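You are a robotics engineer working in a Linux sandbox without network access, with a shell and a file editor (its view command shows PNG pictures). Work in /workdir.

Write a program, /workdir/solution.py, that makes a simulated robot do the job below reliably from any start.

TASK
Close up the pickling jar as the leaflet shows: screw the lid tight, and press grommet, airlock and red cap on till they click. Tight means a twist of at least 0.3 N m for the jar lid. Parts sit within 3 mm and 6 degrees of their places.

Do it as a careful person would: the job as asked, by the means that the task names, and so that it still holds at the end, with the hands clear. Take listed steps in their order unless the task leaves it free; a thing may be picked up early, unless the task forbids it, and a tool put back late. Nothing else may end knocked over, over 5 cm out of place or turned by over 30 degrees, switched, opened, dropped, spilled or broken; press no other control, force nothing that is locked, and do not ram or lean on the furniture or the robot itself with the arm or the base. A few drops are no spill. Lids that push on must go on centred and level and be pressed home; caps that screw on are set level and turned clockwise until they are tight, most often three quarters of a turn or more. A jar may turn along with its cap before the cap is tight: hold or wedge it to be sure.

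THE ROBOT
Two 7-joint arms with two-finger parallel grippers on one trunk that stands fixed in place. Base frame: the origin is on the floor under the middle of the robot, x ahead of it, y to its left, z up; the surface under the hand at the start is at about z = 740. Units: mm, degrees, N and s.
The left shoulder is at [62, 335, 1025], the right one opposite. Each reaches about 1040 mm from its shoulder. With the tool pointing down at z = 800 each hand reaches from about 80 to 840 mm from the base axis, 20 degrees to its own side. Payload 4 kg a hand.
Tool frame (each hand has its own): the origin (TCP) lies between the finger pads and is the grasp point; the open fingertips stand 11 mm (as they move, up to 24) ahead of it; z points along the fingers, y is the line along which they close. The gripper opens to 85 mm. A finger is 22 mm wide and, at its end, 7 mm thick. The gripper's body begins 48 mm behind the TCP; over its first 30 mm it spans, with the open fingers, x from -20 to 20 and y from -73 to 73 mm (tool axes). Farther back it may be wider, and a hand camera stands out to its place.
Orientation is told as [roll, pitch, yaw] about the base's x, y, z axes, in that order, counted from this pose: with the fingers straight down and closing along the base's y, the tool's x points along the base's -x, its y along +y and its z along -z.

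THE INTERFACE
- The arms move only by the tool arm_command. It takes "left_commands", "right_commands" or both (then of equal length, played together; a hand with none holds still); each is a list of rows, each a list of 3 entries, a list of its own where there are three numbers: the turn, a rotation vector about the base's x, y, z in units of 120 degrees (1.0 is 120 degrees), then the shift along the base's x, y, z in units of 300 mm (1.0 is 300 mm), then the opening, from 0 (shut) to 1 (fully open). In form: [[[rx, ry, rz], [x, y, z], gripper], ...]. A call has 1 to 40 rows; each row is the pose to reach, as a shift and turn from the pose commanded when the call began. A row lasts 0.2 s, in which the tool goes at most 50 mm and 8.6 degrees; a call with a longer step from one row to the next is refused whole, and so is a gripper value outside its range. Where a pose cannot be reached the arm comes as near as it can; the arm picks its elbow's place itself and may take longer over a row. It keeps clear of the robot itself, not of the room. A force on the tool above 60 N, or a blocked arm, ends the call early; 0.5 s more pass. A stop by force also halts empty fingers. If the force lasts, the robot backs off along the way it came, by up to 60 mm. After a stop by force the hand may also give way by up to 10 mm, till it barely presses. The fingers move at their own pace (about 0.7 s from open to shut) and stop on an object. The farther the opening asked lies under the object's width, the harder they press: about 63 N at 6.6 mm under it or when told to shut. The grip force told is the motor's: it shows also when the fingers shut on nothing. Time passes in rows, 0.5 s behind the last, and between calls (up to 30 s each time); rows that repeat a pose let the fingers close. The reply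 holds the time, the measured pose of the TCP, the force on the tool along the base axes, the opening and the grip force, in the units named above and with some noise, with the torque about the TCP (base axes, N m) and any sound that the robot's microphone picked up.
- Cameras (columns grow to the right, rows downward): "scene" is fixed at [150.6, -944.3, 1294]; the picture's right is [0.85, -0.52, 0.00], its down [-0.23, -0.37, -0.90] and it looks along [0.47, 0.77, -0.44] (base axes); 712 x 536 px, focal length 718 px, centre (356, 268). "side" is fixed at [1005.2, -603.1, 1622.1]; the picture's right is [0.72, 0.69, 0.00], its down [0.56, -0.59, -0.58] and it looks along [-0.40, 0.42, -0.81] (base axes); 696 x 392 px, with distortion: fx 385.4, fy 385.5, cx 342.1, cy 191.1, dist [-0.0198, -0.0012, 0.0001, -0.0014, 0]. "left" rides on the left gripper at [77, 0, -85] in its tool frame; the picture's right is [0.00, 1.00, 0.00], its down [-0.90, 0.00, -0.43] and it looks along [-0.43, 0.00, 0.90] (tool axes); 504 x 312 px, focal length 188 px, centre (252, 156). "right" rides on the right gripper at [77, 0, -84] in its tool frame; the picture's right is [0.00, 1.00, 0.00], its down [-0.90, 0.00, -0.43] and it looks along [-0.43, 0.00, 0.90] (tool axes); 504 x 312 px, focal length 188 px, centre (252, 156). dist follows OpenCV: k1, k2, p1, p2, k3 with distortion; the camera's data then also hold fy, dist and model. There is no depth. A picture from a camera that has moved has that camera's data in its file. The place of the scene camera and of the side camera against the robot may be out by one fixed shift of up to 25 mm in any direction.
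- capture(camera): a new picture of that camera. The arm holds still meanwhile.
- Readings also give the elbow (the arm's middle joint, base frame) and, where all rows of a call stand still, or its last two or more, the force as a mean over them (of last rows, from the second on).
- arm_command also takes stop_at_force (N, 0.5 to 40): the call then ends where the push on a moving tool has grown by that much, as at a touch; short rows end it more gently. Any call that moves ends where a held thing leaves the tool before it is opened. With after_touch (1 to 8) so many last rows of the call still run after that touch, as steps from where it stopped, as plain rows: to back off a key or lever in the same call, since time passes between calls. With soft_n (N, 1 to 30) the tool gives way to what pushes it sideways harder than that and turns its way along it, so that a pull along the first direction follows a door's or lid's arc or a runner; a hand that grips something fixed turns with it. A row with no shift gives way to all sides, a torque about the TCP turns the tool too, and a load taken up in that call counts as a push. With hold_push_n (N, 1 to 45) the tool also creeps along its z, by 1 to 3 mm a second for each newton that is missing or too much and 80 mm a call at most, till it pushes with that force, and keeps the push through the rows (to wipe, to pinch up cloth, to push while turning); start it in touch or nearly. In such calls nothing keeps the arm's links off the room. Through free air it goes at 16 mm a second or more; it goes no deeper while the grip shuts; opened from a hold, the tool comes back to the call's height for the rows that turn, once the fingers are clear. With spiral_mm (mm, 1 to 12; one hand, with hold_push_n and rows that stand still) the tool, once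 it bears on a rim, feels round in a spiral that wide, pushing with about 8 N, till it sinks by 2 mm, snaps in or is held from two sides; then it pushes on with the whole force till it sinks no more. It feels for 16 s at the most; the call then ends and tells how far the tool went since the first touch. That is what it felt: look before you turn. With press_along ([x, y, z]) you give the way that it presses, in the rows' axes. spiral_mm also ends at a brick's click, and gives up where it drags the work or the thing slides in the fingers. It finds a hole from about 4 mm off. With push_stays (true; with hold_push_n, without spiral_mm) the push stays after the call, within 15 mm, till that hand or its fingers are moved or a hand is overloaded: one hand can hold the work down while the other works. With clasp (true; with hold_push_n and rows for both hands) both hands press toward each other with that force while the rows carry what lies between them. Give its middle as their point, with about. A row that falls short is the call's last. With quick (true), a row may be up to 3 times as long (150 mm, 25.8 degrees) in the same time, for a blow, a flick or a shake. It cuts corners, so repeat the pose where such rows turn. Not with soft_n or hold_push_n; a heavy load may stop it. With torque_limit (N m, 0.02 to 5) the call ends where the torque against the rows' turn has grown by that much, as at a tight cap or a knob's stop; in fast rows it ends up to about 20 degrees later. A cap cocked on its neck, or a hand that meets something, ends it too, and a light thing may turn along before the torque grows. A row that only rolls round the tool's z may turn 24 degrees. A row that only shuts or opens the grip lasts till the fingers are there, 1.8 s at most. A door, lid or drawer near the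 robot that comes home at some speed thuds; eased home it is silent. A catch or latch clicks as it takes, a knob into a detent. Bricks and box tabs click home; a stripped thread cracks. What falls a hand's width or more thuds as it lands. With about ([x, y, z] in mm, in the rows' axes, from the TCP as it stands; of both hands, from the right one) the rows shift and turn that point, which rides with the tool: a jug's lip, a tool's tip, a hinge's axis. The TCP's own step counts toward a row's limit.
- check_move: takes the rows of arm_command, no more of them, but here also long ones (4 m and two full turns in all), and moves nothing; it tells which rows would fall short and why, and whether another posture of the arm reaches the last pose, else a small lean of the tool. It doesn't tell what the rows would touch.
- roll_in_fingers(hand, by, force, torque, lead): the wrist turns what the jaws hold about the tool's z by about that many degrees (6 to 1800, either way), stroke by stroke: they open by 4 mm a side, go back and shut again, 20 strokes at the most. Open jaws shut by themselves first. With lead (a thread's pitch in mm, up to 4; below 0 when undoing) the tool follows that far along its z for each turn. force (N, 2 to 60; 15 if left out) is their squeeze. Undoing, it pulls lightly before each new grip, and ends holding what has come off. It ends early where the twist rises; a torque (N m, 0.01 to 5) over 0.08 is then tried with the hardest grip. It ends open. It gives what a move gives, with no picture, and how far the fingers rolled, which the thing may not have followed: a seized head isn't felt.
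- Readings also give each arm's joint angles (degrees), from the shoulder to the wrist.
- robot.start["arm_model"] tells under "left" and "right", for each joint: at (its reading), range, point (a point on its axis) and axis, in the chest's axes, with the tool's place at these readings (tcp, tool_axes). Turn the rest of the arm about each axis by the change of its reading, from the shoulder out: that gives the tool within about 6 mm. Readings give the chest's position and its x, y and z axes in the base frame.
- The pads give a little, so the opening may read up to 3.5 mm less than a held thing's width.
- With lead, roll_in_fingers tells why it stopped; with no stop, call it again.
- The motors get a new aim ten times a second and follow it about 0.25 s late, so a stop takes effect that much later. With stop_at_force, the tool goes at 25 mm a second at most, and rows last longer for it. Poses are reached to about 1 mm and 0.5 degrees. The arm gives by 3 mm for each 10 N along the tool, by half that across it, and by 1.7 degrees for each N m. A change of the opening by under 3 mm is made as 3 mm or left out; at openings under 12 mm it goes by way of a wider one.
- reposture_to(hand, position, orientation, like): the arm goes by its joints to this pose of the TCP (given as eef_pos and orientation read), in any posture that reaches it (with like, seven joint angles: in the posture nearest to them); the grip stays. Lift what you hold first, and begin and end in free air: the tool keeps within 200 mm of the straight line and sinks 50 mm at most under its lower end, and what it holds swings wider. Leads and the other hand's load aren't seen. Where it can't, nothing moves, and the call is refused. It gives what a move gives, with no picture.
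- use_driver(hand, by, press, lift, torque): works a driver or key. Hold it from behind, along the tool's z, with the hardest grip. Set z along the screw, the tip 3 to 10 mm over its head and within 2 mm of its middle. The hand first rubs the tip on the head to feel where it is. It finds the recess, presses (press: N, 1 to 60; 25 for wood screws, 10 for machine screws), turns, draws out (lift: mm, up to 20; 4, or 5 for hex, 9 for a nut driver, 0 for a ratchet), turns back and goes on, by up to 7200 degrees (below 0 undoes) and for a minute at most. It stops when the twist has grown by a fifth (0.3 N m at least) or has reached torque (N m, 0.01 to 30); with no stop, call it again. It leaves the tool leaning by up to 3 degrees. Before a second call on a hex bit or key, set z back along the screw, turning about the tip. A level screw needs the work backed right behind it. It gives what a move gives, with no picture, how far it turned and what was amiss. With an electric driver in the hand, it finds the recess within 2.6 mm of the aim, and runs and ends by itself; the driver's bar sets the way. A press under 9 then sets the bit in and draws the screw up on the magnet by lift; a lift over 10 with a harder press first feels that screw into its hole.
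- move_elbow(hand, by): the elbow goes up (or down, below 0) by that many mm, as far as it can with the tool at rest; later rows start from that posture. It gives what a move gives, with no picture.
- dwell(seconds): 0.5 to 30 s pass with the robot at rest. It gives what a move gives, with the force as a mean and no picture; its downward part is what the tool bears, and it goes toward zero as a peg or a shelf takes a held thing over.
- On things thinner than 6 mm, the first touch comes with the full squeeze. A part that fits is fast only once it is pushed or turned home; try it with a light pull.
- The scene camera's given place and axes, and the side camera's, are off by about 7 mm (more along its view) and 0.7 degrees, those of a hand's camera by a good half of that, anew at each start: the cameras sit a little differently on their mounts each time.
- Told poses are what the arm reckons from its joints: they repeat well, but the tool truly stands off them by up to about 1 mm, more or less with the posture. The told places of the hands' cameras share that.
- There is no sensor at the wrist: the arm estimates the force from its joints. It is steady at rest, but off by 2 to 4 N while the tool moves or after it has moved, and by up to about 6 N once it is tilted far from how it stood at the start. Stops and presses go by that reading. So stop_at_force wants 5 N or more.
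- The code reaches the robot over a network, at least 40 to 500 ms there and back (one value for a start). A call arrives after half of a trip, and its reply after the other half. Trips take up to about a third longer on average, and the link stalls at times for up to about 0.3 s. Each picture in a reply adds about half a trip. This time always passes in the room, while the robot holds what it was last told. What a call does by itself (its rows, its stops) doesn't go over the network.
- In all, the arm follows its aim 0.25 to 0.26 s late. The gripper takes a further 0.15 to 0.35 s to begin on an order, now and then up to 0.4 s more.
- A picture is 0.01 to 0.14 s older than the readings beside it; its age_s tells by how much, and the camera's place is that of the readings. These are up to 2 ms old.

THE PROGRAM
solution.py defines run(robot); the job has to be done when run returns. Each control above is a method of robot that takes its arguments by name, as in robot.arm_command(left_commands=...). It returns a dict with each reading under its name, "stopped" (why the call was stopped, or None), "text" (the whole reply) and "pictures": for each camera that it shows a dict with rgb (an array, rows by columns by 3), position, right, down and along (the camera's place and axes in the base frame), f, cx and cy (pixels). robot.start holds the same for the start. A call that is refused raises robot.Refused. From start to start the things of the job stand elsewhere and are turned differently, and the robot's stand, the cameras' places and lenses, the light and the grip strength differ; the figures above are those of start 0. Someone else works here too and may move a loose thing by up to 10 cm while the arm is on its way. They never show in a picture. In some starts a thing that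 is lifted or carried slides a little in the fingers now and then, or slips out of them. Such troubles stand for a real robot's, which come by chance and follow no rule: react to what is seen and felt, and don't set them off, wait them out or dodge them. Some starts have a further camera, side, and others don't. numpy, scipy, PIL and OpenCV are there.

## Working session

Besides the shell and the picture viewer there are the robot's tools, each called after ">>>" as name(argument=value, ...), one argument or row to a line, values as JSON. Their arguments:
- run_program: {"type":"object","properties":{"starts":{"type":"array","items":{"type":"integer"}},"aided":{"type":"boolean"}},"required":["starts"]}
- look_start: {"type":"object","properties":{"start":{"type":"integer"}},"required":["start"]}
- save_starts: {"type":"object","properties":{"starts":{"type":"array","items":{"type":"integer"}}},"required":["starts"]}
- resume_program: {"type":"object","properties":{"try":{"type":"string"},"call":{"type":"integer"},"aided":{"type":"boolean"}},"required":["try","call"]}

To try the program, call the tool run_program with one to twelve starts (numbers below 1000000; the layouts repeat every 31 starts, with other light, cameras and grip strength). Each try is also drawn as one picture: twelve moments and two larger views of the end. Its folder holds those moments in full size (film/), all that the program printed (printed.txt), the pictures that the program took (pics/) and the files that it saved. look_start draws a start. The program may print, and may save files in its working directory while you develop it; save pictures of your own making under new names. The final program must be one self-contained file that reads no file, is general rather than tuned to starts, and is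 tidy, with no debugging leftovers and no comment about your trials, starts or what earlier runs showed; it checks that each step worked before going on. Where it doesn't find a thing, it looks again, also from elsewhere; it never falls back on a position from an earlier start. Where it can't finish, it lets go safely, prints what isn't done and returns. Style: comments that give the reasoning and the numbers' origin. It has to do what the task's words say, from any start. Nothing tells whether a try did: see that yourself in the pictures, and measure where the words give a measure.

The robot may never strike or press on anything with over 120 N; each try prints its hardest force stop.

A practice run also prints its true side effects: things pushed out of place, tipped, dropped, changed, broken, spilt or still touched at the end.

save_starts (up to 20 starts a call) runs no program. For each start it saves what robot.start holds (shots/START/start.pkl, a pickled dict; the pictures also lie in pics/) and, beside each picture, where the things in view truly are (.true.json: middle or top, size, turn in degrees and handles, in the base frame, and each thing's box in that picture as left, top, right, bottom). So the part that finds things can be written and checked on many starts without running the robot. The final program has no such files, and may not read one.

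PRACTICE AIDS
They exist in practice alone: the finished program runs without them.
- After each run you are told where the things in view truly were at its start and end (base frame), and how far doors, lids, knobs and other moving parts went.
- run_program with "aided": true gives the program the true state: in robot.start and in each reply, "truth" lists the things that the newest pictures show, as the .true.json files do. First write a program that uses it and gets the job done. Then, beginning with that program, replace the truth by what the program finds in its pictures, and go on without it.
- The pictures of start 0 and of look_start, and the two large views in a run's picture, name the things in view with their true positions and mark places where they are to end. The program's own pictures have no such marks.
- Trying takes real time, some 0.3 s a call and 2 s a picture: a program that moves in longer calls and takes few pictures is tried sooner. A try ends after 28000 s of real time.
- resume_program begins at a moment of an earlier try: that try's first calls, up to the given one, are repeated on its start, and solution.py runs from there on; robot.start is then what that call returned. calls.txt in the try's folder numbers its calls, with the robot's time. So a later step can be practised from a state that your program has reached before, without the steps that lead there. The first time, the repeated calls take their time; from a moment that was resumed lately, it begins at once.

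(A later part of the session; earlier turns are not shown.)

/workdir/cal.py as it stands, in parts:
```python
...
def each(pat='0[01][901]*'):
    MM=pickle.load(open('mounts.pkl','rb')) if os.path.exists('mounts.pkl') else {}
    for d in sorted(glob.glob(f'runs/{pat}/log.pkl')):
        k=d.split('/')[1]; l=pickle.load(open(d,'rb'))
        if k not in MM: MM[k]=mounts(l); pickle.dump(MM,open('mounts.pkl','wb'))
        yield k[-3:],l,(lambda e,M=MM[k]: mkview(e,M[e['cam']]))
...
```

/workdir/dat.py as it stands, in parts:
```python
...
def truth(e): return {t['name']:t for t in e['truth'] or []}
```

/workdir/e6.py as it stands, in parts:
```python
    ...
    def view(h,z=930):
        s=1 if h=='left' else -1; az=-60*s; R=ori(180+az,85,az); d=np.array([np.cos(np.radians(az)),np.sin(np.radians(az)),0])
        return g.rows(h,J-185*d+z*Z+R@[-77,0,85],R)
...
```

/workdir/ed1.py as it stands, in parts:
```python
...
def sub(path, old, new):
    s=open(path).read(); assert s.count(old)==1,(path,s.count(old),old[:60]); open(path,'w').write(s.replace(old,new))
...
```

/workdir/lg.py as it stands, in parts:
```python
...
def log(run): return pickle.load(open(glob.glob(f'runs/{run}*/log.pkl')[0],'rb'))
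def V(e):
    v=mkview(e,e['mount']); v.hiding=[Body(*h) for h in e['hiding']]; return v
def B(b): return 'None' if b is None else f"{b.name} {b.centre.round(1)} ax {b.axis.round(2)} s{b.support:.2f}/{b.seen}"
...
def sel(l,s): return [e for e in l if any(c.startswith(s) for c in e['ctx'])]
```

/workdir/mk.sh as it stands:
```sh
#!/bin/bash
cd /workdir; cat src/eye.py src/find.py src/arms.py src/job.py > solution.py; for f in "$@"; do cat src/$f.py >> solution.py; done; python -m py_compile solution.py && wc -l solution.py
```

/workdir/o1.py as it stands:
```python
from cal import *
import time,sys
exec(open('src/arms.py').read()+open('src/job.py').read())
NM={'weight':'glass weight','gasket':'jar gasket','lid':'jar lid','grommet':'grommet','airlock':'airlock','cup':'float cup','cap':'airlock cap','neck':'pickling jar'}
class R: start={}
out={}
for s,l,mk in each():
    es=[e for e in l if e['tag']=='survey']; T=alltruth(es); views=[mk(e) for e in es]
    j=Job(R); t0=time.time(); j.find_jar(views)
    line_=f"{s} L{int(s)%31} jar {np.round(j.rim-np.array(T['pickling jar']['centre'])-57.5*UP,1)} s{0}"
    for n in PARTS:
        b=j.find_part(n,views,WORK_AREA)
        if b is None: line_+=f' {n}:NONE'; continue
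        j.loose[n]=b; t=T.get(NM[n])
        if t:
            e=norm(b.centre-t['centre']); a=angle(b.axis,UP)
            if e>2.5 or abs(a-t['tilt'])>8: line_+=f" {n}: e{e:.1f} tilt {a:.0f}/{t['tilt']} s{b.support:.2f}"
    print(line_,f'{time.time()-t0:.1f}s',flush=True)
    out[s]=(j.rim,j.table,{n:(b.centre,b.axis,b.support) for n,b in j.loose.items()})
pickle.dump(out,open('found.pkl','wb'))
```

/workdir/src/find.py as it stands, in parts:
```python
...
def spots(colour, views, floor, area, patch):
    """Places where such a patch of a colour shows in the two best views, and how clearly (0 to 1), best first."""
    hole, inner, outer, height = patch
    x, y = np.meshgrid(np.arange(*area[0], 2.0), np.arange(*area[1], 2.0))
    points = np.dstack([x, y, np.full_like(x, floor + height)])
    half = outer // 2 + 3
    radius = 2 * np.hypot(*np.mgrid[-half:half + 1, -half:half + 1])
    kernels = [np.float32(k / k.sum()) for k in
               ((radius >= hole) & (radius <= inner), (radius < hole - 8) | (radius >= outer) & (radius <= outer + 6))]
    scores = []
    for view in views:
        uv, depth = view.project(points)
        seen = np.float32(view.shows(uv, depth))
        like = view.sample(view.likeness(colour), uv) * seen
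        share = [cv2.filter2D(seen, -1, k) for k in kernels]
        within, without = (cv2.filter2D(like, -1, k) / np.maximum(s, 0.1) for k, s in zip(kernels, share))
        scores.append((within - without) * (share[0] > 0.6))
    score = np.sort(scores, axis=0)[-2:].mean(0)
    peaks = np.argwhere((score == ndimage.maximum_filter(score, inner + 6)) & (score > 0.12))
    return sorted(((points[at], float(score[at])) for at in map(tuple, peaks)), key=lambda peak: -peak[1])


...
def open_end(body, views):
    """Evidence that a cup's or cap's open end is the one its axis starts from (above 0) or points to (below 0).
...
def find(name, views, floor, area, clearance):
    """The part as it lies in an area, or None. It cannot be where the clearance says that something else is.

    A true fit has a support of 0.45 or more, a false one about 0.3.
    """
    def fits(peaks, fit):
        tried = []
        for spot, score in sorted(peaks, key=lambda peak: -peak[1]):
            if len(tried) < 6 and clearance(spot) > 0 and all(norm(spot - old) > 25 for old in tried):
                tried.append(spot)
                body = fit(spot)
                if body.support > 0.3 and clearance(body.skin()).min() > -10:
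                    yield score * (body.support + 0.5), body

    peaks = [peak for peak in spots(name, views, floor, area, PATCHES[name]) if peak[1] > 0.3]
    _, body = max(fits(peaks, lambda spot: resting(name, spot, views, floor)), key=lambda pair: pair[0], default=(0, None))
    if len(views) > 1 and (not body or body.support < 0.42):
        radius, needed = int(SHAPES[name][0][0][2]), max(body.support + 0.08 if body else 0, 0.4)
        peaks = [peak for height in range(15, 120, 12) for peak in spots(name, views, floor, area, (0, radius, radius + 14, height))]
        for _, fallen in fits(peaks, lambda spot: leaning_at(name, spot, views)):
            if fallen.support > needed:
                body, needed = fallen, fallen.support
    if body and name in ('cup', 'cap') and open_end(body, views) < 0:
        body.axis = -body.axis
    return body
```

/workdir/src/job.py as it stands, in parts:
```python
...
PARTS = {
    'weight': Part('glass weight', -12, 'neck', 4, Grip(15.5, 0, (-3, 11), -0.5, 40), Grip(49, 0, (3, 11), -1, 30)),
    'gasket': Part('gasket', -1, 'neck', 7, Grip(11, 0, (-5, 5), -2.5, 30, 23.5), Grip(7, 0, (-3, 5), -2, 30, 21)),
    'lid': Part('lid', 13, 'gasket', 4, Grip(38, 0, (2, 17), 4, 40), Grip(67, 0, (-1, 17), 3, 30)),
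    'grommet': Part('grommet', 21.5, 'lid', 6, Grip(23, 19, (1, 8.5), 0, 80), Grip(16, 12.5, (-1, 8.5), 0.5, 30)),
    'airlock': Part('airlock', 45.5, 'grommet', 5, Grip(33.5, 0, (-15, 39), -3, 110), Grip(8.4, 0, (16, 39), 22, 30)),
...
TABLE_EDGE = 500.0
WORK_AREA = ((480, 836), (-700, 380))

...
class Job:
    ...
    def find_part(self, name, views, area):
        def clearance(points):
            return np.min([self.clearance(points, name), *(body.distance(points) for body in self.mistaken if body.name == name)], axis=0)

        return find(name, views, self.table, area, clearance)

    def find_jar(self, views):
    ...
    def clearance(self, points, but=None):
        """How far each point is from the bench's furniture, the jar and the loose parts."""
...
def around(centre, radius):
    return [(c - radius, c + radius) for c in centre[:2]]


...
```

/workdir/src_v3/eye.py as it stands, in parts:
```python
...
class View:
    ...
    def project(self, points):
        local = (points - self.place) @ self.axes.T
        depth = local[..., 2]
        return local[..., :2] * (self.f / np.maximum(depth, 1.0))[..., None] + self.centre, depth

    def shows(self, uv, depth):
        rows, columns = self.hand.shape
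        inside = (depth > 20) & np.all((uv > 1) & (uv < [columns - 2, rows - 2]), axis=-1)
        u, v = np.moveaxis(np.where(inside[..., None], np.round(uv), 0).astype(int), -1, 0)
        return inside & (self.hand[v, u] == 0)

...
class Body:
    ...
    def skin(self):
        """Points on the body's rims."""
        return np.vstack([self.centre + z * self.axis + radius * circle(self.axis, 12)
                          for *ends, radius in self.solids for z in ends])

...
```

View /workdir/v/a.png

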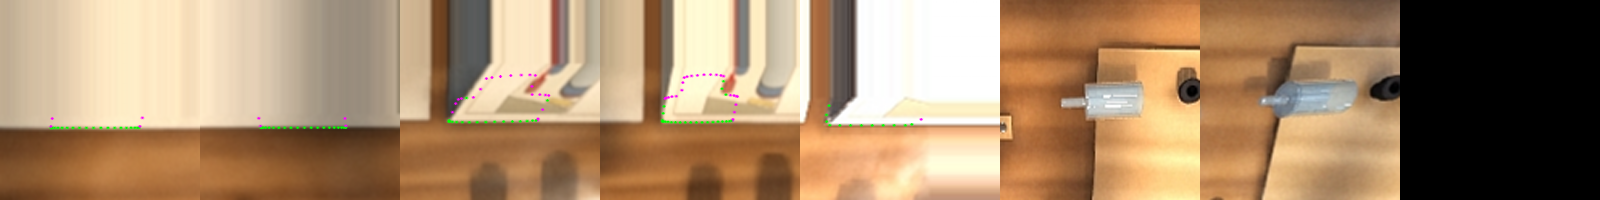

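```bash
cd /workdir; cat > e.py <<'E'
from ed1 import *
A,J,F='src/arms.py','src/job.py','src/find.py'
sub(F,"scores.append((within - without) * (share[0] > 0.6))","scores.append((within - without) * (share[0] > 0.6) * np.minimum(share[1] / 0.8, 1))")
sub(F,"""                if body.support > 0.3 and clearance(body.skin()).min() > -10:
                    yield score * (body.support + 0.5), body
""","""                in_view = max(view.shows(*view.project(body.skin())).mean() for view in views)
                if body.support > 0.3 and in_view > 0.6 and clearance(body.skin()).min() > -10:
                    yield score * (body.support + 0.5) * in_view, body
""")
sub(F,"len(tried) < 6","len(tried) < 8")
sub(F,"max(body.support + 0.08 if body else 0, 0.4)","max(body.support + 0.08 if body else 0, 0.42)")
sub(J,"WORK_AREA = ((480, 836)","WORK_AREA = ((480, 826)")
E
python e.py && ./mk.sh dev;  cat > p3.py <<'E'
from lg import *
import time
class R: start={}
for run,name,k in(('015_start1026','lid',[4,12,16]),('015_start181','gasket',[-12,-8,-4])):
  l=log(run); S=sel(l,'survey'); j=Job(R); vs=[V(e) for e in S[:4]]; j.find_jar(vs)
  for n in PARTS: j.loose[n]=j.find_part(n,vs,WORK_AREA)
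  if name=='lid': del j.loose['cup']
  for i in k:
    es=S[i:][:4]; vs=[V(e) for e in es]; t=[x for x in[truth(e).get(NM[name]) for e in es] if x][-1]; t0=time.time()
    print(name,t['centre'],t['tilt'],B(j.find_part(name,vs,WORK_AREA)),round(time.time()-t0,1))
E
python p3.py; sed -i 's/if e>2.5 or abs(a-t\[.tilt.\])>8:/if e>5 or abs(a-t["tilt"])>30:/' o1.py; python o1.py | grep ':' | cut -c1-200; sed -i 's/around(t\[.centre.\],40),\[\])/around(t["centre"],40),lambda p:np.full(p.shape[:-1],50.))/' o2.py; python o2.py gasket,cup,cap,airlock,lid,weight | cut -c1-200
cat > p4.py <<'E'
from lg import *
for s,l,mk in each():
    es=[e for e in l if e['tag'].endswith('float cup')]; t=truth(es[-1]).get('float cup') if es else None
    if t and t['tilt']>30:
        vs=[mk(e) for e in es]; b=find('cup',vs,740,around(t['centre'],40),lambda p:np.full(p.shape[:-1],50.)); print(s,B(b),[round(open_end(b,[v]),2) for v in vs])
E
python p4.py
```

```text
1568 solution.py
lid [584.0, -28.0, 757.0] 180 lid [582.2 -28.  756.2] ax [-0.01 -0.01 -1.  ] s0.69/143 0.8
lid [584.0, -28.0, 757.0] 180 lid [581.5 -28.2 757.2] ax [-0.05 -0.01 -1.  ] s0.62/151 0.4
lid [584.0, -28.0, 757.0] 180 lid [582.1 -27.8 757. ] ax [-0.01 -0.   -1.  ] s0.70/148 0.9
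gasket [686.0, -152.0, 791.0] 105 gasket [ 684.9 -152.9  790.4] ax [-0.1   0.96 -0.27] s0.51/162 3.3
gasket [686.0, -152.0, 791.0] 105 gasket [ 685.2 -152.7  790.6] ax [-0.09  0.96 -0.28] s0.48/175 3.2
gasket [686.0, -152.0, 791.0] 105 gasket [ 685.5 -152.6  789.9] ax [-0.08  0.96 -0.27] s0.45/185 3.3
130 L6 jar [ 1.1  0.3 -2.3] s0 gasket: e7.4 tilt 175/0 s0.39 10.1s
134 L10  cap(2): e2.9 tilt 22/21 s0.77/0.77 lid(2): e3.2 tilt 1/0 s0.76/0.80
141 L17  airlock(2): e2.7 tilt 90/91 s0.50/0.39
149 L25  weight(2): e2.5 tilt 6/0 s0.78/0.77
128 cup [ 718.9 -244.9  750.6] ax [0.19 0.98 0.  ] s0.66/101 [np.float64(0.09), 0.0]
144 cup [ 738.4 -436.7  749.6] ax [-0.91  0.41 -0.02] s0.63/104 [0.0, 0.0]
145 cup [730.3 -11.  750.4] ax [0.8  0.6  0.02] s0.69/82 [np.float64(0.06), 0.0]
149 cup [ 567.  -204.8  750.4] ax [-0.68  0.74 -0.02] s0.62/99 [np.float64(0.09), 0.0]
154 cup [ 535.7 -339.2  749.7] ax [ 0.99 -0.14 -0.01] s0.63/104 [0.0, 0.0]Traceback (most recent call last):
  File "/workdir/o1.py", line 10, in <module>
    line_=f"{s} L{int(s)%31} jar {np.round(j.rim-np.array(T['pickling jar']['centre'])-57.5*UP,1)} s{0}"
                                           ~~~~~^~~~~~~~~~~~~~~~~~~~~~~~~~~~~~~~~~~~~~
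TypeError: unsupported operand type(s) for -: 'NoneType' and 'float'
```

```bash
cd /workdir; ls; wc -l src/*.py; cat o1.py; cat src/find.py
```

```text
__pycache__
air.pkl
allt.pkl
ba.pkl
ba.py
cal.pkl
cal.py
cst.py
dat.py
e.py
e2.py
e3.py
e4.py
e5.py
e6.py
ed1.py
ev.sh
fing.py
fing2.py
found.pkl
lg.py
lib0.py
mk.sh
mont.py
mounts.pkl
o1.py
o2.py
ortho.py
p1.py
p2.py
p3.py
p4.py
pics
runs
seg.sh
sg.sh
short.sh
shots
solution.py
src
src_v2
src_v3
start0
stub.py
t1.py
t10.py
t11.py
t12.py
t13.py
t14.py
t15.py
t16.py
t17.py
t18.py
t19.py
t2.py
t3.py
t4.py
t5.py
t6.py
t7.py
t8.py
t9.py
tab.py
v
vlog.py
  211 src/arms.py
   87 src/dev.py
  347 src/eye.py
  292 src/eye_v1.py
  122 src/find.py
  801 src/job.py
 1860 total
from cal import *
import time,sys
exec(open('src/arms.py').read()+open('src/job.py').read())
NM={'weight':'glass weight','gasket':'jar gasket','lid':'jar lid','grommet':'grommet','airlock':'airlock','cup':'float cup','cap':'airlock cap','neck':'pickling jar'}
class R: start={}
out={}
for s,l,mk in each():
    es=[e for e in l if e['tag']=='survey']; T=alltruth(es); views=[mk(e) for e in es]
    j=Job(R); t0=time.time(); j.find_jar(views)
    line_=f"{s} L{int(s)%31} jar {np.round(j.rim-np.array(T['pickling jar']['centre'])-57.5*UP,1)} s{0}"
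    for n in PARTS:
        b=j.find_part(n,views,WORK_AREA)
        if b is None: line_+=f' {n}:NONE'; continue
        j.loose[n]=b; t=T.get(NM[n])
        if t:
            e=norm(b.centre-t['centre']); a=angle(b.axis,UP)
            if e>5 or abs(a-t["tilt"])>30: line_+=f" {n}: e{e:.1f} tilt {a:.0f}/{t['tilt']} s{b.support:.2f}"
    print(line_,f'{time.time()-t0:.1f}s',flush=True)
    out[s]=(j.rim,j.table,{n:(b.centre,b.axis,b.support) for n,b in j.loose.items()})
pickle.dump(out,open('found.pkl','wb'))


# ------------------------------------------------------------------ finding things

# How a thing at rest shows from above: the radii of its hole, of its patch of colour and of the clear ring
# round that, and how high over the table that patch lies (all mm).
PATCHES = {'weight': (0, 20, 29, 13), 'gasket': (22, 28, 34, 9), 'lid': (10, 28, 40, 20), 'grommet': (0, 7, 16, 13),
           'airlock': (0, 13, 36, 20), 'cup': (0, 8, 22, 18), 'cap': (0, 15, 24, 10), 'pickles': (0, 34, 70, 56)}
# Flat parts have nearly the same outline either way up, so they count as upright till the edges say otherwise.
UPRIGHT_ODDS = {'weight': 0.15, 'gasket': 0.02, 'lid': 0.03}


def spots(colour, views, floor, area, patch):
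    """Places where such a patch of a colour shows in the two best views, and how clearly (0 to 1), best first."""
    hole, inner, outer, height = patch
    x, y = np.meshgrid(np.arange(*area[0], 2.0), np.arange(*area[1], 2.0))
    points = np.dstack([x, y, np.full_like(x, floor + height)])
    half = outer // 2 + 3
    radius = 2 * np.hypot(*np.mgrid[-half:half + 1, -half:half + 1])
    kernels = [np.float32(k / k.sum()) for k in
               ((radius >= hole) & (radius <= inner), (radius < hole - 8) | (radius >= outer) & (radius <= outer + 6))]
    scores = []
    for view in views:
        uv, depth = view.project(points)
        seen = np.float32(view.shows(uv, depth))
        like = view.sample(view.likeness(colour), uv) * seen
        share = [cv2.filter2D(seen, -1, k) for k in kernels]
        within, without = (cv2.filter2D(like, -1, k) / np.maximum(s, 0.1) for k, s in zip(kernels, share))
        scores.append((within - without) * (share[0] > 0.6) * np.minimum(share[1] / 0.8, 1))
    score = np.sort(scores, axis=0)[-2:].mean(0)
    peaks = np.argwhere((score == ndimage.maximum_filter(score, inner + 6)) & (score > 0.12))
    return sorted(((points[at], float(score[at])) for at in map(tuple, peaks)), key=lambda peak: -peak[1])


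def slide(body, views):
    """Shift a guess to where its outline best parts the body's colour from the rest; returns that contrast."""
    shifts = np.mgrid[-12:13:3, -12:13:3, -4:5:8].reshape(3, -1).T
    contrast = 0.0
    for view in views:
        points, normals = body.outline(view.place, 4)
        normals /= np.linalg.norm(normals, axis=1)[:, None]
        for side in (1, -1):
            uv, depth = view.project(points - 3 * side * normals + shifts[:, None])
            contrast += side * (view.sample(view.likeness(body.name), uv) * view.shows(uv, depth)).mean(1)
    body.centre = body.centre + shifts[np.argmax(contrast)]
    return contrast.max()


def likeliest(guesses, views, doubt):
    """The fit that best explains the edges, for all the doubt about its pose, tried either way round."""
    def merit(body):
        return body.support + UPRIGHT_ODDS.get(body.name, 0.015) * (body.axis[2] > 0.9) - doubt(body)

    best = max((body.fit(views, (7, 7, 5, 4, 3, 2.5)) for body in guesses), key=merit)
    return max((body.fit(views, (5, 4, 3, 2.5, 2.5)) for body in (best, best.reversed())), key=merit)


def resting(name, spot, views, floor):
    """The part at a spot on the table or on an 8 mm board: on either end, or on its side if it is slim."""
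    low, high, radius = SHAPES[name][0][0]
    standing = [Body(name, [*spot[:2], floor + 4 + half_height(name)], sign * UP) for sign in (1, -1)]
    for body in standing:
        slide(body, views)
    # The grommet's head is wider than its stem, so it lies at a slope of one in four.
    axes = [toward(azimuth) + 0.25 * (name == 'grommet') * UP for azimuth in range(0, 360, 20)]
    lying = [Body(name, [*spot[:2], floor + 4 + radius] - (low + high) / 3 * axis, axis)
             for axis in axes[:{'grommet': 18, 'airlock': 18, 'cup': 9}.get(name, 0)]]
    return likeliest(standing + sorted(lying, key=lambda body: -slide(body, views))[:3], views,
                     lambda body: np.clip(0.02 * (abs(body.heights()[0] - floor - 4.5) - 7.5), 0, 0.2))


def leaning_at(name, spot, views):
    """The part at a spot in space, at whatever tilt: one that has fallen may lean on the jar or the peg."""
    axes = [UP, -UP] + [turn(azimuth * UP) @ turn([0, tilt, 0]) @ UP for tilt in range(30, 180, 30) for azimuth in range(0, 360, 30)]
    guesses = sorted((Body(name, spot, axis) for axis in axes), key=lambda body: -slide(body, views))
    return likeliest(guesses[:4], views, lambda body: 0)


def open_end(body, views):
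    """Evidence that a cup's or cap's open end is the one its axis starts from (above 0) or points to (below 0).

    A closed end is evenly lit. Within an open one the shadow is darker than the rim by 0.4 or more, in logarithms.
    """
    _, high, radius = body.solids[0]
    evidence = 0.0
    for view, sign in product(views, (1, -1)):
        face = body.centre + sign * high * body.axis
        facing = sign * unit(view.place - face) @ body.axis
        rings = np.multiply.outer([0.45 * radius, 0.6 * radius, 0.75 * radius, radius - 1.3], circle(body.axis, 24))
        uv, depth = view.project(face + rings)
        if facing > 0.3 and view.shows(uv, depth).mean() > 0.9:
            *within, rim = view.sample(view.tone, uv)[..., 2]
            evidence += sign * facing * np.clip(0.4 - (np.median(rim) - np.percentile(within, 15)), -0.2, 0.2)
    return evidence


def find(name, views, floor, area, clearance):
    """The part as it lies in an area, or None. It cannot be where the clearance says that something else is.

    A true fit has a support of 0.45 or more, a false one about 0.3.
    """
    def fits(peaks, fit):
        tried = []
        for spot, score in sorted(peaks, key=lambda peak: -peak[1]):
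            if len(tried) < 8 and clearance(spot) > 0 and all(norm(spot - old) > 25 for old in tried):
                tried.append(spot)
                body = fit(spot)
                in_view = max(view.shows(*view.project(body.skin())).mean() for view in views)
                if body.support > 0.3 and in_view > 0.6 and clearance(body.skin()).min() > -10:
                    yield score * (body.support + 0.5) * in_view, body

    peaks = [peak for peak in spots(name, views, floor, area, PATCHES[name]) if peak[1] > 0.3]
    _, body = max(fits(peaks, lambda spot: resting(name, spot, views, floor)), key=lambda pair: pair[0], default=(0, None))
    if len(views) > 1 and (not body or body.support < 0.42):
        radius, needed = int(SHAPES[name][0][0][2]), max(body.support + 0.08 if body else 0, 0.42)
        peaks = [peak for height in range(15, 120, 12) for peak in spots(name, views, floor, area, (0, radius, radius + 14, height))]
        for _, fallen in fits(peaks, lambda spot: leaning_at(name, spot, views)):
            if fallen.support > needed:
                body, needed = fallen, fallen.support
    if body and name in ('cup', 'cap') and open_end(body, views) < 0:
        body.axis = -body.axis
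    return body
```

```bash
cd /workdir; cat src/eye.py
```

```text
from collections import namedtuple
from contextlib import suppress
from functools import lru_cache
from itertools import cycle, product

import cv2
import numpy as np
from scipy import ndimage
from scipy.spatial.transform import Rotation

UP = np.array([0.0, 0.0, 1.0])
DOWN_AXES = np.diag([-1.0, 1.0, -1.0])
def unit(v):
    v = np.asarray(v, float)
    return v / max(np.linalg.norm(v), 1e-9)
def norm(v):
    return float(np.linalg.norm(v))
def turn(vector):
    return Rotation.from_rotvec(np.asarray(vector, float), degrees=True).as_matrix()
def angle(a, b):
    return float(np.degrees(np.arccos(np.clip(unit(a) @ unit(b), -1, 1))))
def across(axis):
    first = unit(np.cross(axis, [1, 0, 0] if abs(axis[0]) < 0.8 else [0, 1, 0]))
    return first, np.cross(axis, first)
def circle(axis, count):
    phi = np.linspace(0, 2 * np.pi, count, endpoint=False)
    return np.c_[np.cos(phi), np.sin(phi)] @ np.array(across(axis))
def outside(excess):
    return np.linalg.norm(np.maximum(excess, 0), axis=-1) + np.minimum(excess.max(-1), 0)
def heading(v):
    return float(np.degrees(np.arctan2(v[1], v[0])))
def toward(azimuth):
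    return turn(azimuth * UP)[:, 0]
def tip_ahead(width):
    return -32.85 + np.sqrt(57.15 ** 2 - (min(width, 86) / 2 - 5.9) ** 2)

COLOURS = {
    'wood': ((0.0, 0.0, 0.0), (0.10, 0.035, 0.35)),
    'other': ((-0.2, 0.0, 0.0), (0.5, 0.35, 1.0)),
    'pickles': ((-0.12, -0.13, -0.35), (0.10, 0.06, 0.35)),
    'neck': ((-0.29, -0.10, 0.05), (0.09, 0.045, 0.35)),
    'weight': ((-0.40, -0.15, 0.15), (0.07, 0.05, 0.3)),
    'gasket': ((0.42, 0.15, -0.2), (0.14, 0.09, 0.3)),
    'lid': ((-0.29, 0.04, 0.55), (0.055, 0.035, 0.25)),
    'grommet': ((-0.3, 0.06, -1.3), (0.10, 0.06, 0.45)),
    'airlock': ((-0.36, 0.02, 0.35), (0.12, 0.035, 0.35)),
    'cup': ((0.62, -0.65, -0.1), (0.25, 0.22, 0.35)),
    'cap': ((0.35, 0.62, -0.35), (0.22, 0.2, 0.4)),
}
MIX = np.array([[0.5, 0, -0.5], [0.5, -1, 0.5], [1 / 3, 1 / 3, 1 / 3]], np.float32)

def density(tone, colour):
    mean, spread = COLOURS[colour]
    far = (((tone - np.float32(mean)) / np.float32(spread)) ** 2).sum(-1)
    return (1 + far / 8) ** -5.5 / np.prod(spread)

CAMERA_PLACE = np.array([77.0, 0.0, -84.6])
CAMERA_AXES = np.array([[0, 1, 0], [-0.9026, 0, -0.4305], [-0.4305, 0, 0.9026]])

def hand_pieces(width):
    """The hand as convex blocks in its tool frame, each a ring of four corners at either side in x."""
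    y, z = width / 2, tip_ahead(width)
    finger = [(-11, 11, [(y, z), (y + 7.5, z), (y + 7.5, z - 38), (y, z - 38)]),
              (-8, 8, [(y + 6, z - 2), (y + 14, z - 14), (y + 20, z - 42), (y + 4, z - 42)]),
              (-20, 20, [(y + 1, z - 42), (y + 13, z - 35), (26, -84), (6, -76)]),
              (-14, 14, [(y + 10, z - 38), (y + 31, z - 48), (y / 2 + 52, -92), (25, -92)])]
    blocks = finger + [(a, b, [(-u, v) for u, v in ring]) for a, b, ring in finger] + [
        (a, b, [(-half, front), (half, front), (half, rear), (-half, rear)]) for a, b, half, front, rear in (
            (-12, 12, 20, -48, -75), (-30, 30, 34, -72, -100), (-38, 38, 38, -100, -150), (-46, 46, 46, -150, -340),
            (40, 100, 23, -72, -125), (40, 78, 46, -150, -190), (-60, -30, 20, -85, -140))]
    return np.array([[[(x, *corner) for corner in ring] for x in (a, b)] for a, b, ring in blocks], float)


class View:
    def __init__(self, picture, hands, mount=np.zeros(6), table=740.0):
        """hands: place, axes and opening of the hand that carries the camera, then of the other."""
        self.rgb = picture['rgb'].astype(np.float32)
        self.f, self.centre = picture['f'], np.array([picture['cx'], picture['cy']]) - 0.5
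        self.hands, self.tool = hands, hands[0][:2]
        self.mount(mount)
        x, y = np.meshgrid(np.arange(520, 810, 6.0), np.arange(-600, 320, 6.0))
        uv, depth = self.project(np.c_[x.ravel(), y.ravel(), np.full(x.size, table)])
        seen = self.shows(uv, depth)
        tone = np.log(self.rgb + 10) @ MIX.T
        wood = self.sample(tone, uv[seen]) if seen.sum() > 30 else tone.reshape(-1, 3)
        self.tone = tone - np.median(wood, axis=0)
        self.maps, self.hiding = {}, []

    def mount(self, mount):
        place, axes = self.tool
        self.place = place + axes @ (CAMERA_PLACE + mount[:3])
        self.axes = CAMERA_AXES @ (axes @ turn(mount[3:])).T
        self.hand = np.zeros(self.rgb.shape[:2], np.uint8)
        for place, axes, width in self.hands:
            for piece in hand_pieces(width):
                uv, depth = self.project(place + piece.reshape(-1, 3) @ axes.T)
                if depth.min() > 8:
                    cv2.fillConvexPoly(self.hand, cv2.convexHull(np.round(uv).astype(np.int32)), 1)
        self.hand = cv2.dilate(self.hand, np.ones((3, 3), np.uint8))

    def project(self, points):
        local = (points - self.place) @ self.axes.T
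        depth = local[..., 2]
        return local[..., :2] * (self.f / np.maximum(depth, 1.0))[..., None] + self.centre, depth

    def shows(self, uv, depth):
        rows, columns = self.hand.shape
        inside = (depth > 20) & np.all((uv > 1) & (uv < [columns - 2, rows - 2]), axis=-1)
        u, v = np.moveaxis(np.where(inside[..., None], np.round(uv), 0).astype(int), -1, 0)
        return inside & (self.hand[v, u] == 0)

    @staticmethod
    def sample(image, uv):
        grid = (uv if uv.ndim == 3 else uv[:, None]).astype(np.float32)
        values = cv2.remap(image, grid, None, cv2.INTER_LINEAR, borderMode=cv2.BORDER_REPLICATE)
        return values if uv.ndim == 3 else values[:, 0]

    def likeness(self, colour):
        if colour not in self.maps:
            own = density(self.tone, colour)
            rest = density(self.tone, 'other') + 2 * density(self.tone, 'wood') * (colour != 'wood')
            if colour == 'neck':
                rest += density(self.tone, 'pickles')
            self.maps[colour] = (own / (own + rest)).astype(np.float32)
        return self.maps[colour]


STEPS = np.arange(-14, 14.1, 0.5)
SHARPNESS = np.array([[0.5, 0, -0.5], [0.5, -1, 0.5], [0.2, 0.2, 0.2]], np.float32)

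def seek_edges(view, inside, uv, normal, reach):
    """For each outline point: offset of the likeliest edge along its normal (px) and its merit."""
    steps = np.arange(-reach - 3, reach + 3.1, 0.5)
    line = uv[:, None] + steps[None, :, None] * normal[:, None]
    colour = view.sample(view.rgb, line) @ SHARPNESS.T
    like = view.sample(inside, line)
    slope = np.linalg.norm(ndimage.gaussian_filter1d(colour, 1.3, axis=1, order=1), axis=2) * 2
    like = ndimage.uniform_filter1d(like, 4, axis=1)
    mid = slice(6, -6)
    peak = (slope[:, mid] >= slope[:, 5:-7]) & (slope[:, mid] > slope[:, 7:-5])
    merit = peak * slope[:, mid] / (slope[:, mid] + 3) * like[:, 2:-10] * (1 - 0.8 * like[:, 11:-1])
    best = np.argmax(merit * np.exp(-0.5 * (steps[mid] / (0.8 * reach)) ** 2), axis=1)
    rows = np.arange(len(uv))
    left, top, right = (slope[rows, best + k] for k in (5, 6, 7))
    fine = np.clip(0.25 * (left - right) / np.minimum(left - 2 * top + right, -1e-6), -0.25, 0.25)
    return steps[mid][best] + fine, merit[rows, best]


def settle(rows, offset, merit, spread, back, reach):
    """Least-squares step that lays an outline on its edges, heeding strays less and less."""
    stiff = 1 / np.square(spread)
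    step = np.zeros(len(stiff))
    for scale in reach * np.array([2, 1, 0.5, 0.35]):
        weight = merit / (1 + ((offset - rows @ step) / scale) ** 2) ** 2
        step = np.linalg.solve(rows.T * weight @ rows + np.diag(stiff), rows.T * weight @ offset + stiff * back)
    return step, offset - rows @ step


# solids (z0, z1, r) from the middle up the axis; bore (z0, z1, r)
SHAPES = {
    'neck': ([(-11.5, 11.5, 29.1)], [(11.5, 25.5)]),
    'weight': ([(-8.5, -3, 24.1), (-3, 11, 7.5)], []),
    'gasket': ([(3, 5, 29.1), (-5, 3, 24)], [(5, 21.1), (-5, 21.1)]),
    'lid': ([(-17, 1.4, 33.4), (1.4, 17, 18.3)], [(17, 8.3)]),
    'grommet': ([(1.2, 8.5, 11.3), (-8.5, 1.2, 7.8)], []),
    'airlock': ([(-15.2, 39.5, 16.2), (-39.5, -15.2, 4.2)], []),
    'cup': ([(-16.4, 16.4, 10.3)], []),
    'cap': ([(-5.5, 5, 19.9)], []),
}


def half_height(name):
    return max(high for _, high, _ in SHAPES[name][0])


class Body:
    def __init__(self, name, centre, axis=UP, squash=np.eye(3)):
        self.name, self.centre, self.axis, self.squash = name, np.array(centre, float), unit(axis), squash
        self.solids, self.mouths = SHAPES[name]
        self.support, self.seen = 0.0, 0

    def reversed(self):
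        """The other way round, with its widest cylinder where it was."""
        low, high, _ = self.solids[0]
        return Body(self.name, self.centre + (low + high) * self.axis, -self.axis, self.squash)

    def heights(self):
        """Levels of the lowest and the highest point."""
        rise = self.axis[2]
        levels = [self.centre[2] + z * rise + side * radius * np.sqrt(max(1 - rise ** 2, 0))
                  for *ends, radius in self.solids for z in ends for side in (1, -1)]
        return min(levels), max(levels)

    def distance(self, points):
        """How far each point lies outside the body; negative inside."""
        offset = points - self.centre
        z = offset @ self.axis
        out = np.sqrt(np.maximum((offset ** 2).sum(-1) - z ** 2, 0))
        return np.min([outside(np.stack([np.abs(z - (low + high) / 2) - (high - low) / 2, out - radius], -1))
                       for low, high, radius in self.solids], axis=0)

    def skin(self):
        """Points on the body's rims."""
        return np.vstack([self.centre + z * self.axis + radius * circle(self.axis, 12)
                          for *ends, radius in self.solids for z in ends])

    def crossed(self, eye, points, solid, margin, front=False):
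        """Which rays from the eye through the points pass through a cylinder of this body."""
        low, high, radius = solid
        start, way = eye - self.centre, points - eye
        z, dz = start @ self.axis, way @ self.axis
        dz = np.where(np.abs(dz) < 1e-6, 1e-6, dz)
        ends = np.sort([(low - margin - z) / dz, (high + margin - z) / dz], axis=0)
        if front:
            ends[1] = np.minimum(ends[1], 1.0)
        start, way = start - z * self.axis, way - np.outer(dz, self.axis)
        t = np.clip(-(way @ start) / np.maximum((way ** 2).sum(1), 1e-9), ends[0], ends[1])
        return (ends[0] < ends[1]) & (np.linalg.norm(start + t[:, None] * way, axis=1) < radius + margin)

    def outline(self, eye, spacing):
        """Points of the outline as seen from the eye, and the outward normals of their lines of sight."""
        height = (eye - self.centre) @ self.axis
        out = eye - self.centre - height * self.axis
        first = unit(out) if norm(out) > 1e-3 else across(self.axis)[0]
        second = np.cross(self.axis, first)
        points, normals, tags = [], [], []

        def rim(z, radius):
            phi = np.linspace(0, 2 * np.pi, max(12, int(2 * np.pi * radius / spacing)), endpoint=False)
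            radial = np.outer(np.cos(phi), first) + np.outer(np.sin(phi), second)
            ring = self.centre + z * self.axis + radius * radial
            normal = np.cross(np.cross(self.axis, radial), ring - eye)
            return ring, normal, radial, norm(out) * np.cos(phi) > radius

        for i, (low, high, radius) in enumerate(self.solids):
            own = []
            for z, sign in ((high, 1), (low, -1)):
                ring, normal, radial, wall = rim(z, radius)
                keep = wall != (sign * (height - z) > 0)
                outward = np.sign((normal * (radial + sign * self.axis)).sum(1))[:, None]
                own.append((ring[keep], (normal * outward)[keep]))
            if norm(out) > 1.05 * radius:
                cos = radius / norm(out)
                z = np.arange(low + 1, high - 0.5, spacing * norm(eye - self.centre) / norm(out))
                for sin in np.sqrt(1 - cos ** 2) * np.array([1, -1]):
                    radial = cos * first + sin * second
                    own.append((self.centre + np.outer(z, self.axis) + radius * radial, np.tile(radial, (len(z), 1))))
            ring, normal = (np.vstack(v) for v in zip(*own))
            keep = np.ones(len(ring), bool)
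            for other in self.solids[:i] + self.solids[i + 1:]:
                keep &= ~self.crossed(eye, ring, other, 0.3)
            points.append(ring[keep])
            normals.append(normal[keep])
        for z, radius in self.mouths:
            if np.sign(z) * (height - z) > 0.3 * norm(out):
                ring, normal, radial, _ = rim(z, radius)
                points.append(ring)
                normals.append(-normal * np.sign((normal * radial).sum(1))[:, None])
        return np.vstack(points), np.vstack(normals)

    def edges(self, view, reach):
        stretch = np.linalg.inv(self.squash)
        eye = self.centre + stretch @ (view.place - self.centre)
        points, normals = self.outline(eye, 2.5 * norm(self.centre - view.place) / view.f)
        points, normals = self.centre + (points - self.centre) @ self.squash, normals @ stretch
        uv, depth = view.project(points)
        keep = view.shows(uv, depth)
        for other in view.hiding:
            for solid in other.solids * (other.name != self.name):
                keep &= ~other.crossed(view.place, points, solid, 2.0, front=True)
        points, normals, uv, depth = points[keep], normals[keep], uv[keep], depth[keep]
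        if len(points) < 4:
            return None
        flat = normals @ view.axes[:2].T
        size = np.maximum(np.linalg.norm(flat, axis=1), 1e-9)[:, None]
        offset, merit = seek_edges(view, view.likeness(self.name), uv, flat / size, reach)
        return points, normals / size * (view.f / depth)[:, None], offset, merit, uv, flat / size

    def fit(self, views, reaches=(8, 8, 6, 4, 3, 2.5, 2.5), loose=(10.0, 20.0)):
        centre, axis = self.centre.copy(), self.axis.copy()
        for reach in reaches:
            found = [e for e in (self.edges(view, reach) for view in views) if e]
            if not found:
                self.support, self.seen = 0.0, 0
                return self
            points, gain, offset, merit = (np.concatenate(v) for v in list(zip(*found))[:4])
            tips = np.array(across(self.axis))
            rows = np.c_[gain, np.cross(points - self.centre, gain) @ tips.T]
            spread = np.r_[np.ones(3) * loose[0], np.ones(2) * np.radians(loose[1])]
            back = np.r_[centre - self.centre, tips @ np.cross(self.axis, axis)]
            step, left = settle(rows, offset, merit, spread, back, reach)
            self.centre = self.centre + step[:3]
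            self.axis = turn(np.degrees(step[3:] @ tips)) @ self.axis
        agree = merit * np.exp(-0.5 * (left / 0.7) ** 2)
        self.support, self.seen = float(agree.mean()), len(agree)
        return self


HAND_EDGES = np.array([
    [(7.0, 42.62, 11.0), (-7.0, 42.62, 11.0)],
    [(-10.95, 42.66, 5.0), (-10.95, 42.66, -22.0)],
    [(9.75, 48.3, 9.3), (9.95, 43.9, 8.8)],
    [(10.7, 13.25, -48.55), (10.55, 8.75, -48.5)],
    [(17.2, 29.1, -49.35), (17.15, 22.65, -56.85)]])


def calibrate(views):
    """Shift (mm) and twist (degrees) of a hand camera on its mount, in tool axes, from its own open fingers."""
    share = np.linspace(0, 1, 8)[:, None]
    points, ways = [], []
    for side in (1, -1):
        for first, last in HAND_EDGES * [1, side, 1]:
            points.append(first + share * (last - first))
            ways.append(np.tile(side * (first - last), (len(share), 1)))
    points, ways = np.vstack(points), np.vstack(ways)

    def outline(view):
        place, axes = view.tool
        world = place + points @ axes.T
        normals = np.cross(ways @ axes.T, world - view.place)
        flat = normals @ view.axes[:2].T
        size = np.linalg.norm(flat, axis=1)[:, None]
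        uv, depth = view.project(world)
        return world, uv, flat / size, normals / size * (view.f / depth)[:, None]

    grid = np.mgrid[-12:12.1:1.5, -12:12.1:1.5, -12:12.1:1.5].reshape(3, -1).T
    contrast = -(grid ** 2).sum(1) / 50
    for view in views:
        view.mount(np.zeros(6))
        world, _, normal, _ = outline(view)
        uv, _ = view.project(world - (grid @ view.tool[1].T)[:, None])
        wood = cv2.GaussianBlur(view.likeness('wood'), (0, 0), 1.0)
        contrast += (view.sample(wood, uv + 2 * normal) - view.sample(wood, uv - 2 * normal)).sum(1)
    mount = np.r_[grid[np.argmax(contrast)], 0, 0, 0]
    for reach in (5, 4, 3, 2, 2):
        found = []
        for view in views:
            view.mount(mount)
            world, uv, normal, gain = outline(view)
            offset, merit = seek_edges(view, 0.8 - 0.6 * view.likeness('wood'), uv, normal, reach)
            rows = -np.c_[gain @ view.tool[1], np.radians(np.cross(world - view.place, gain) @ view.tool[1])]
            inside = uv[:, 1] < len(view.rgb) - 5
            found.append((rows[inside], offset[inside], merit[inside]))
        rows, offset, merit = (np.concatenate(v) for v in zip(*found))
        step, left = settle(rows, offset, merit, np.array([3, 3, 3, 0.25, 0.25, 0.25]) / 0.3, -mount, reach)
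        mount += step
    return mount, float(np.mean(np.abs(left) < 0.5))
```

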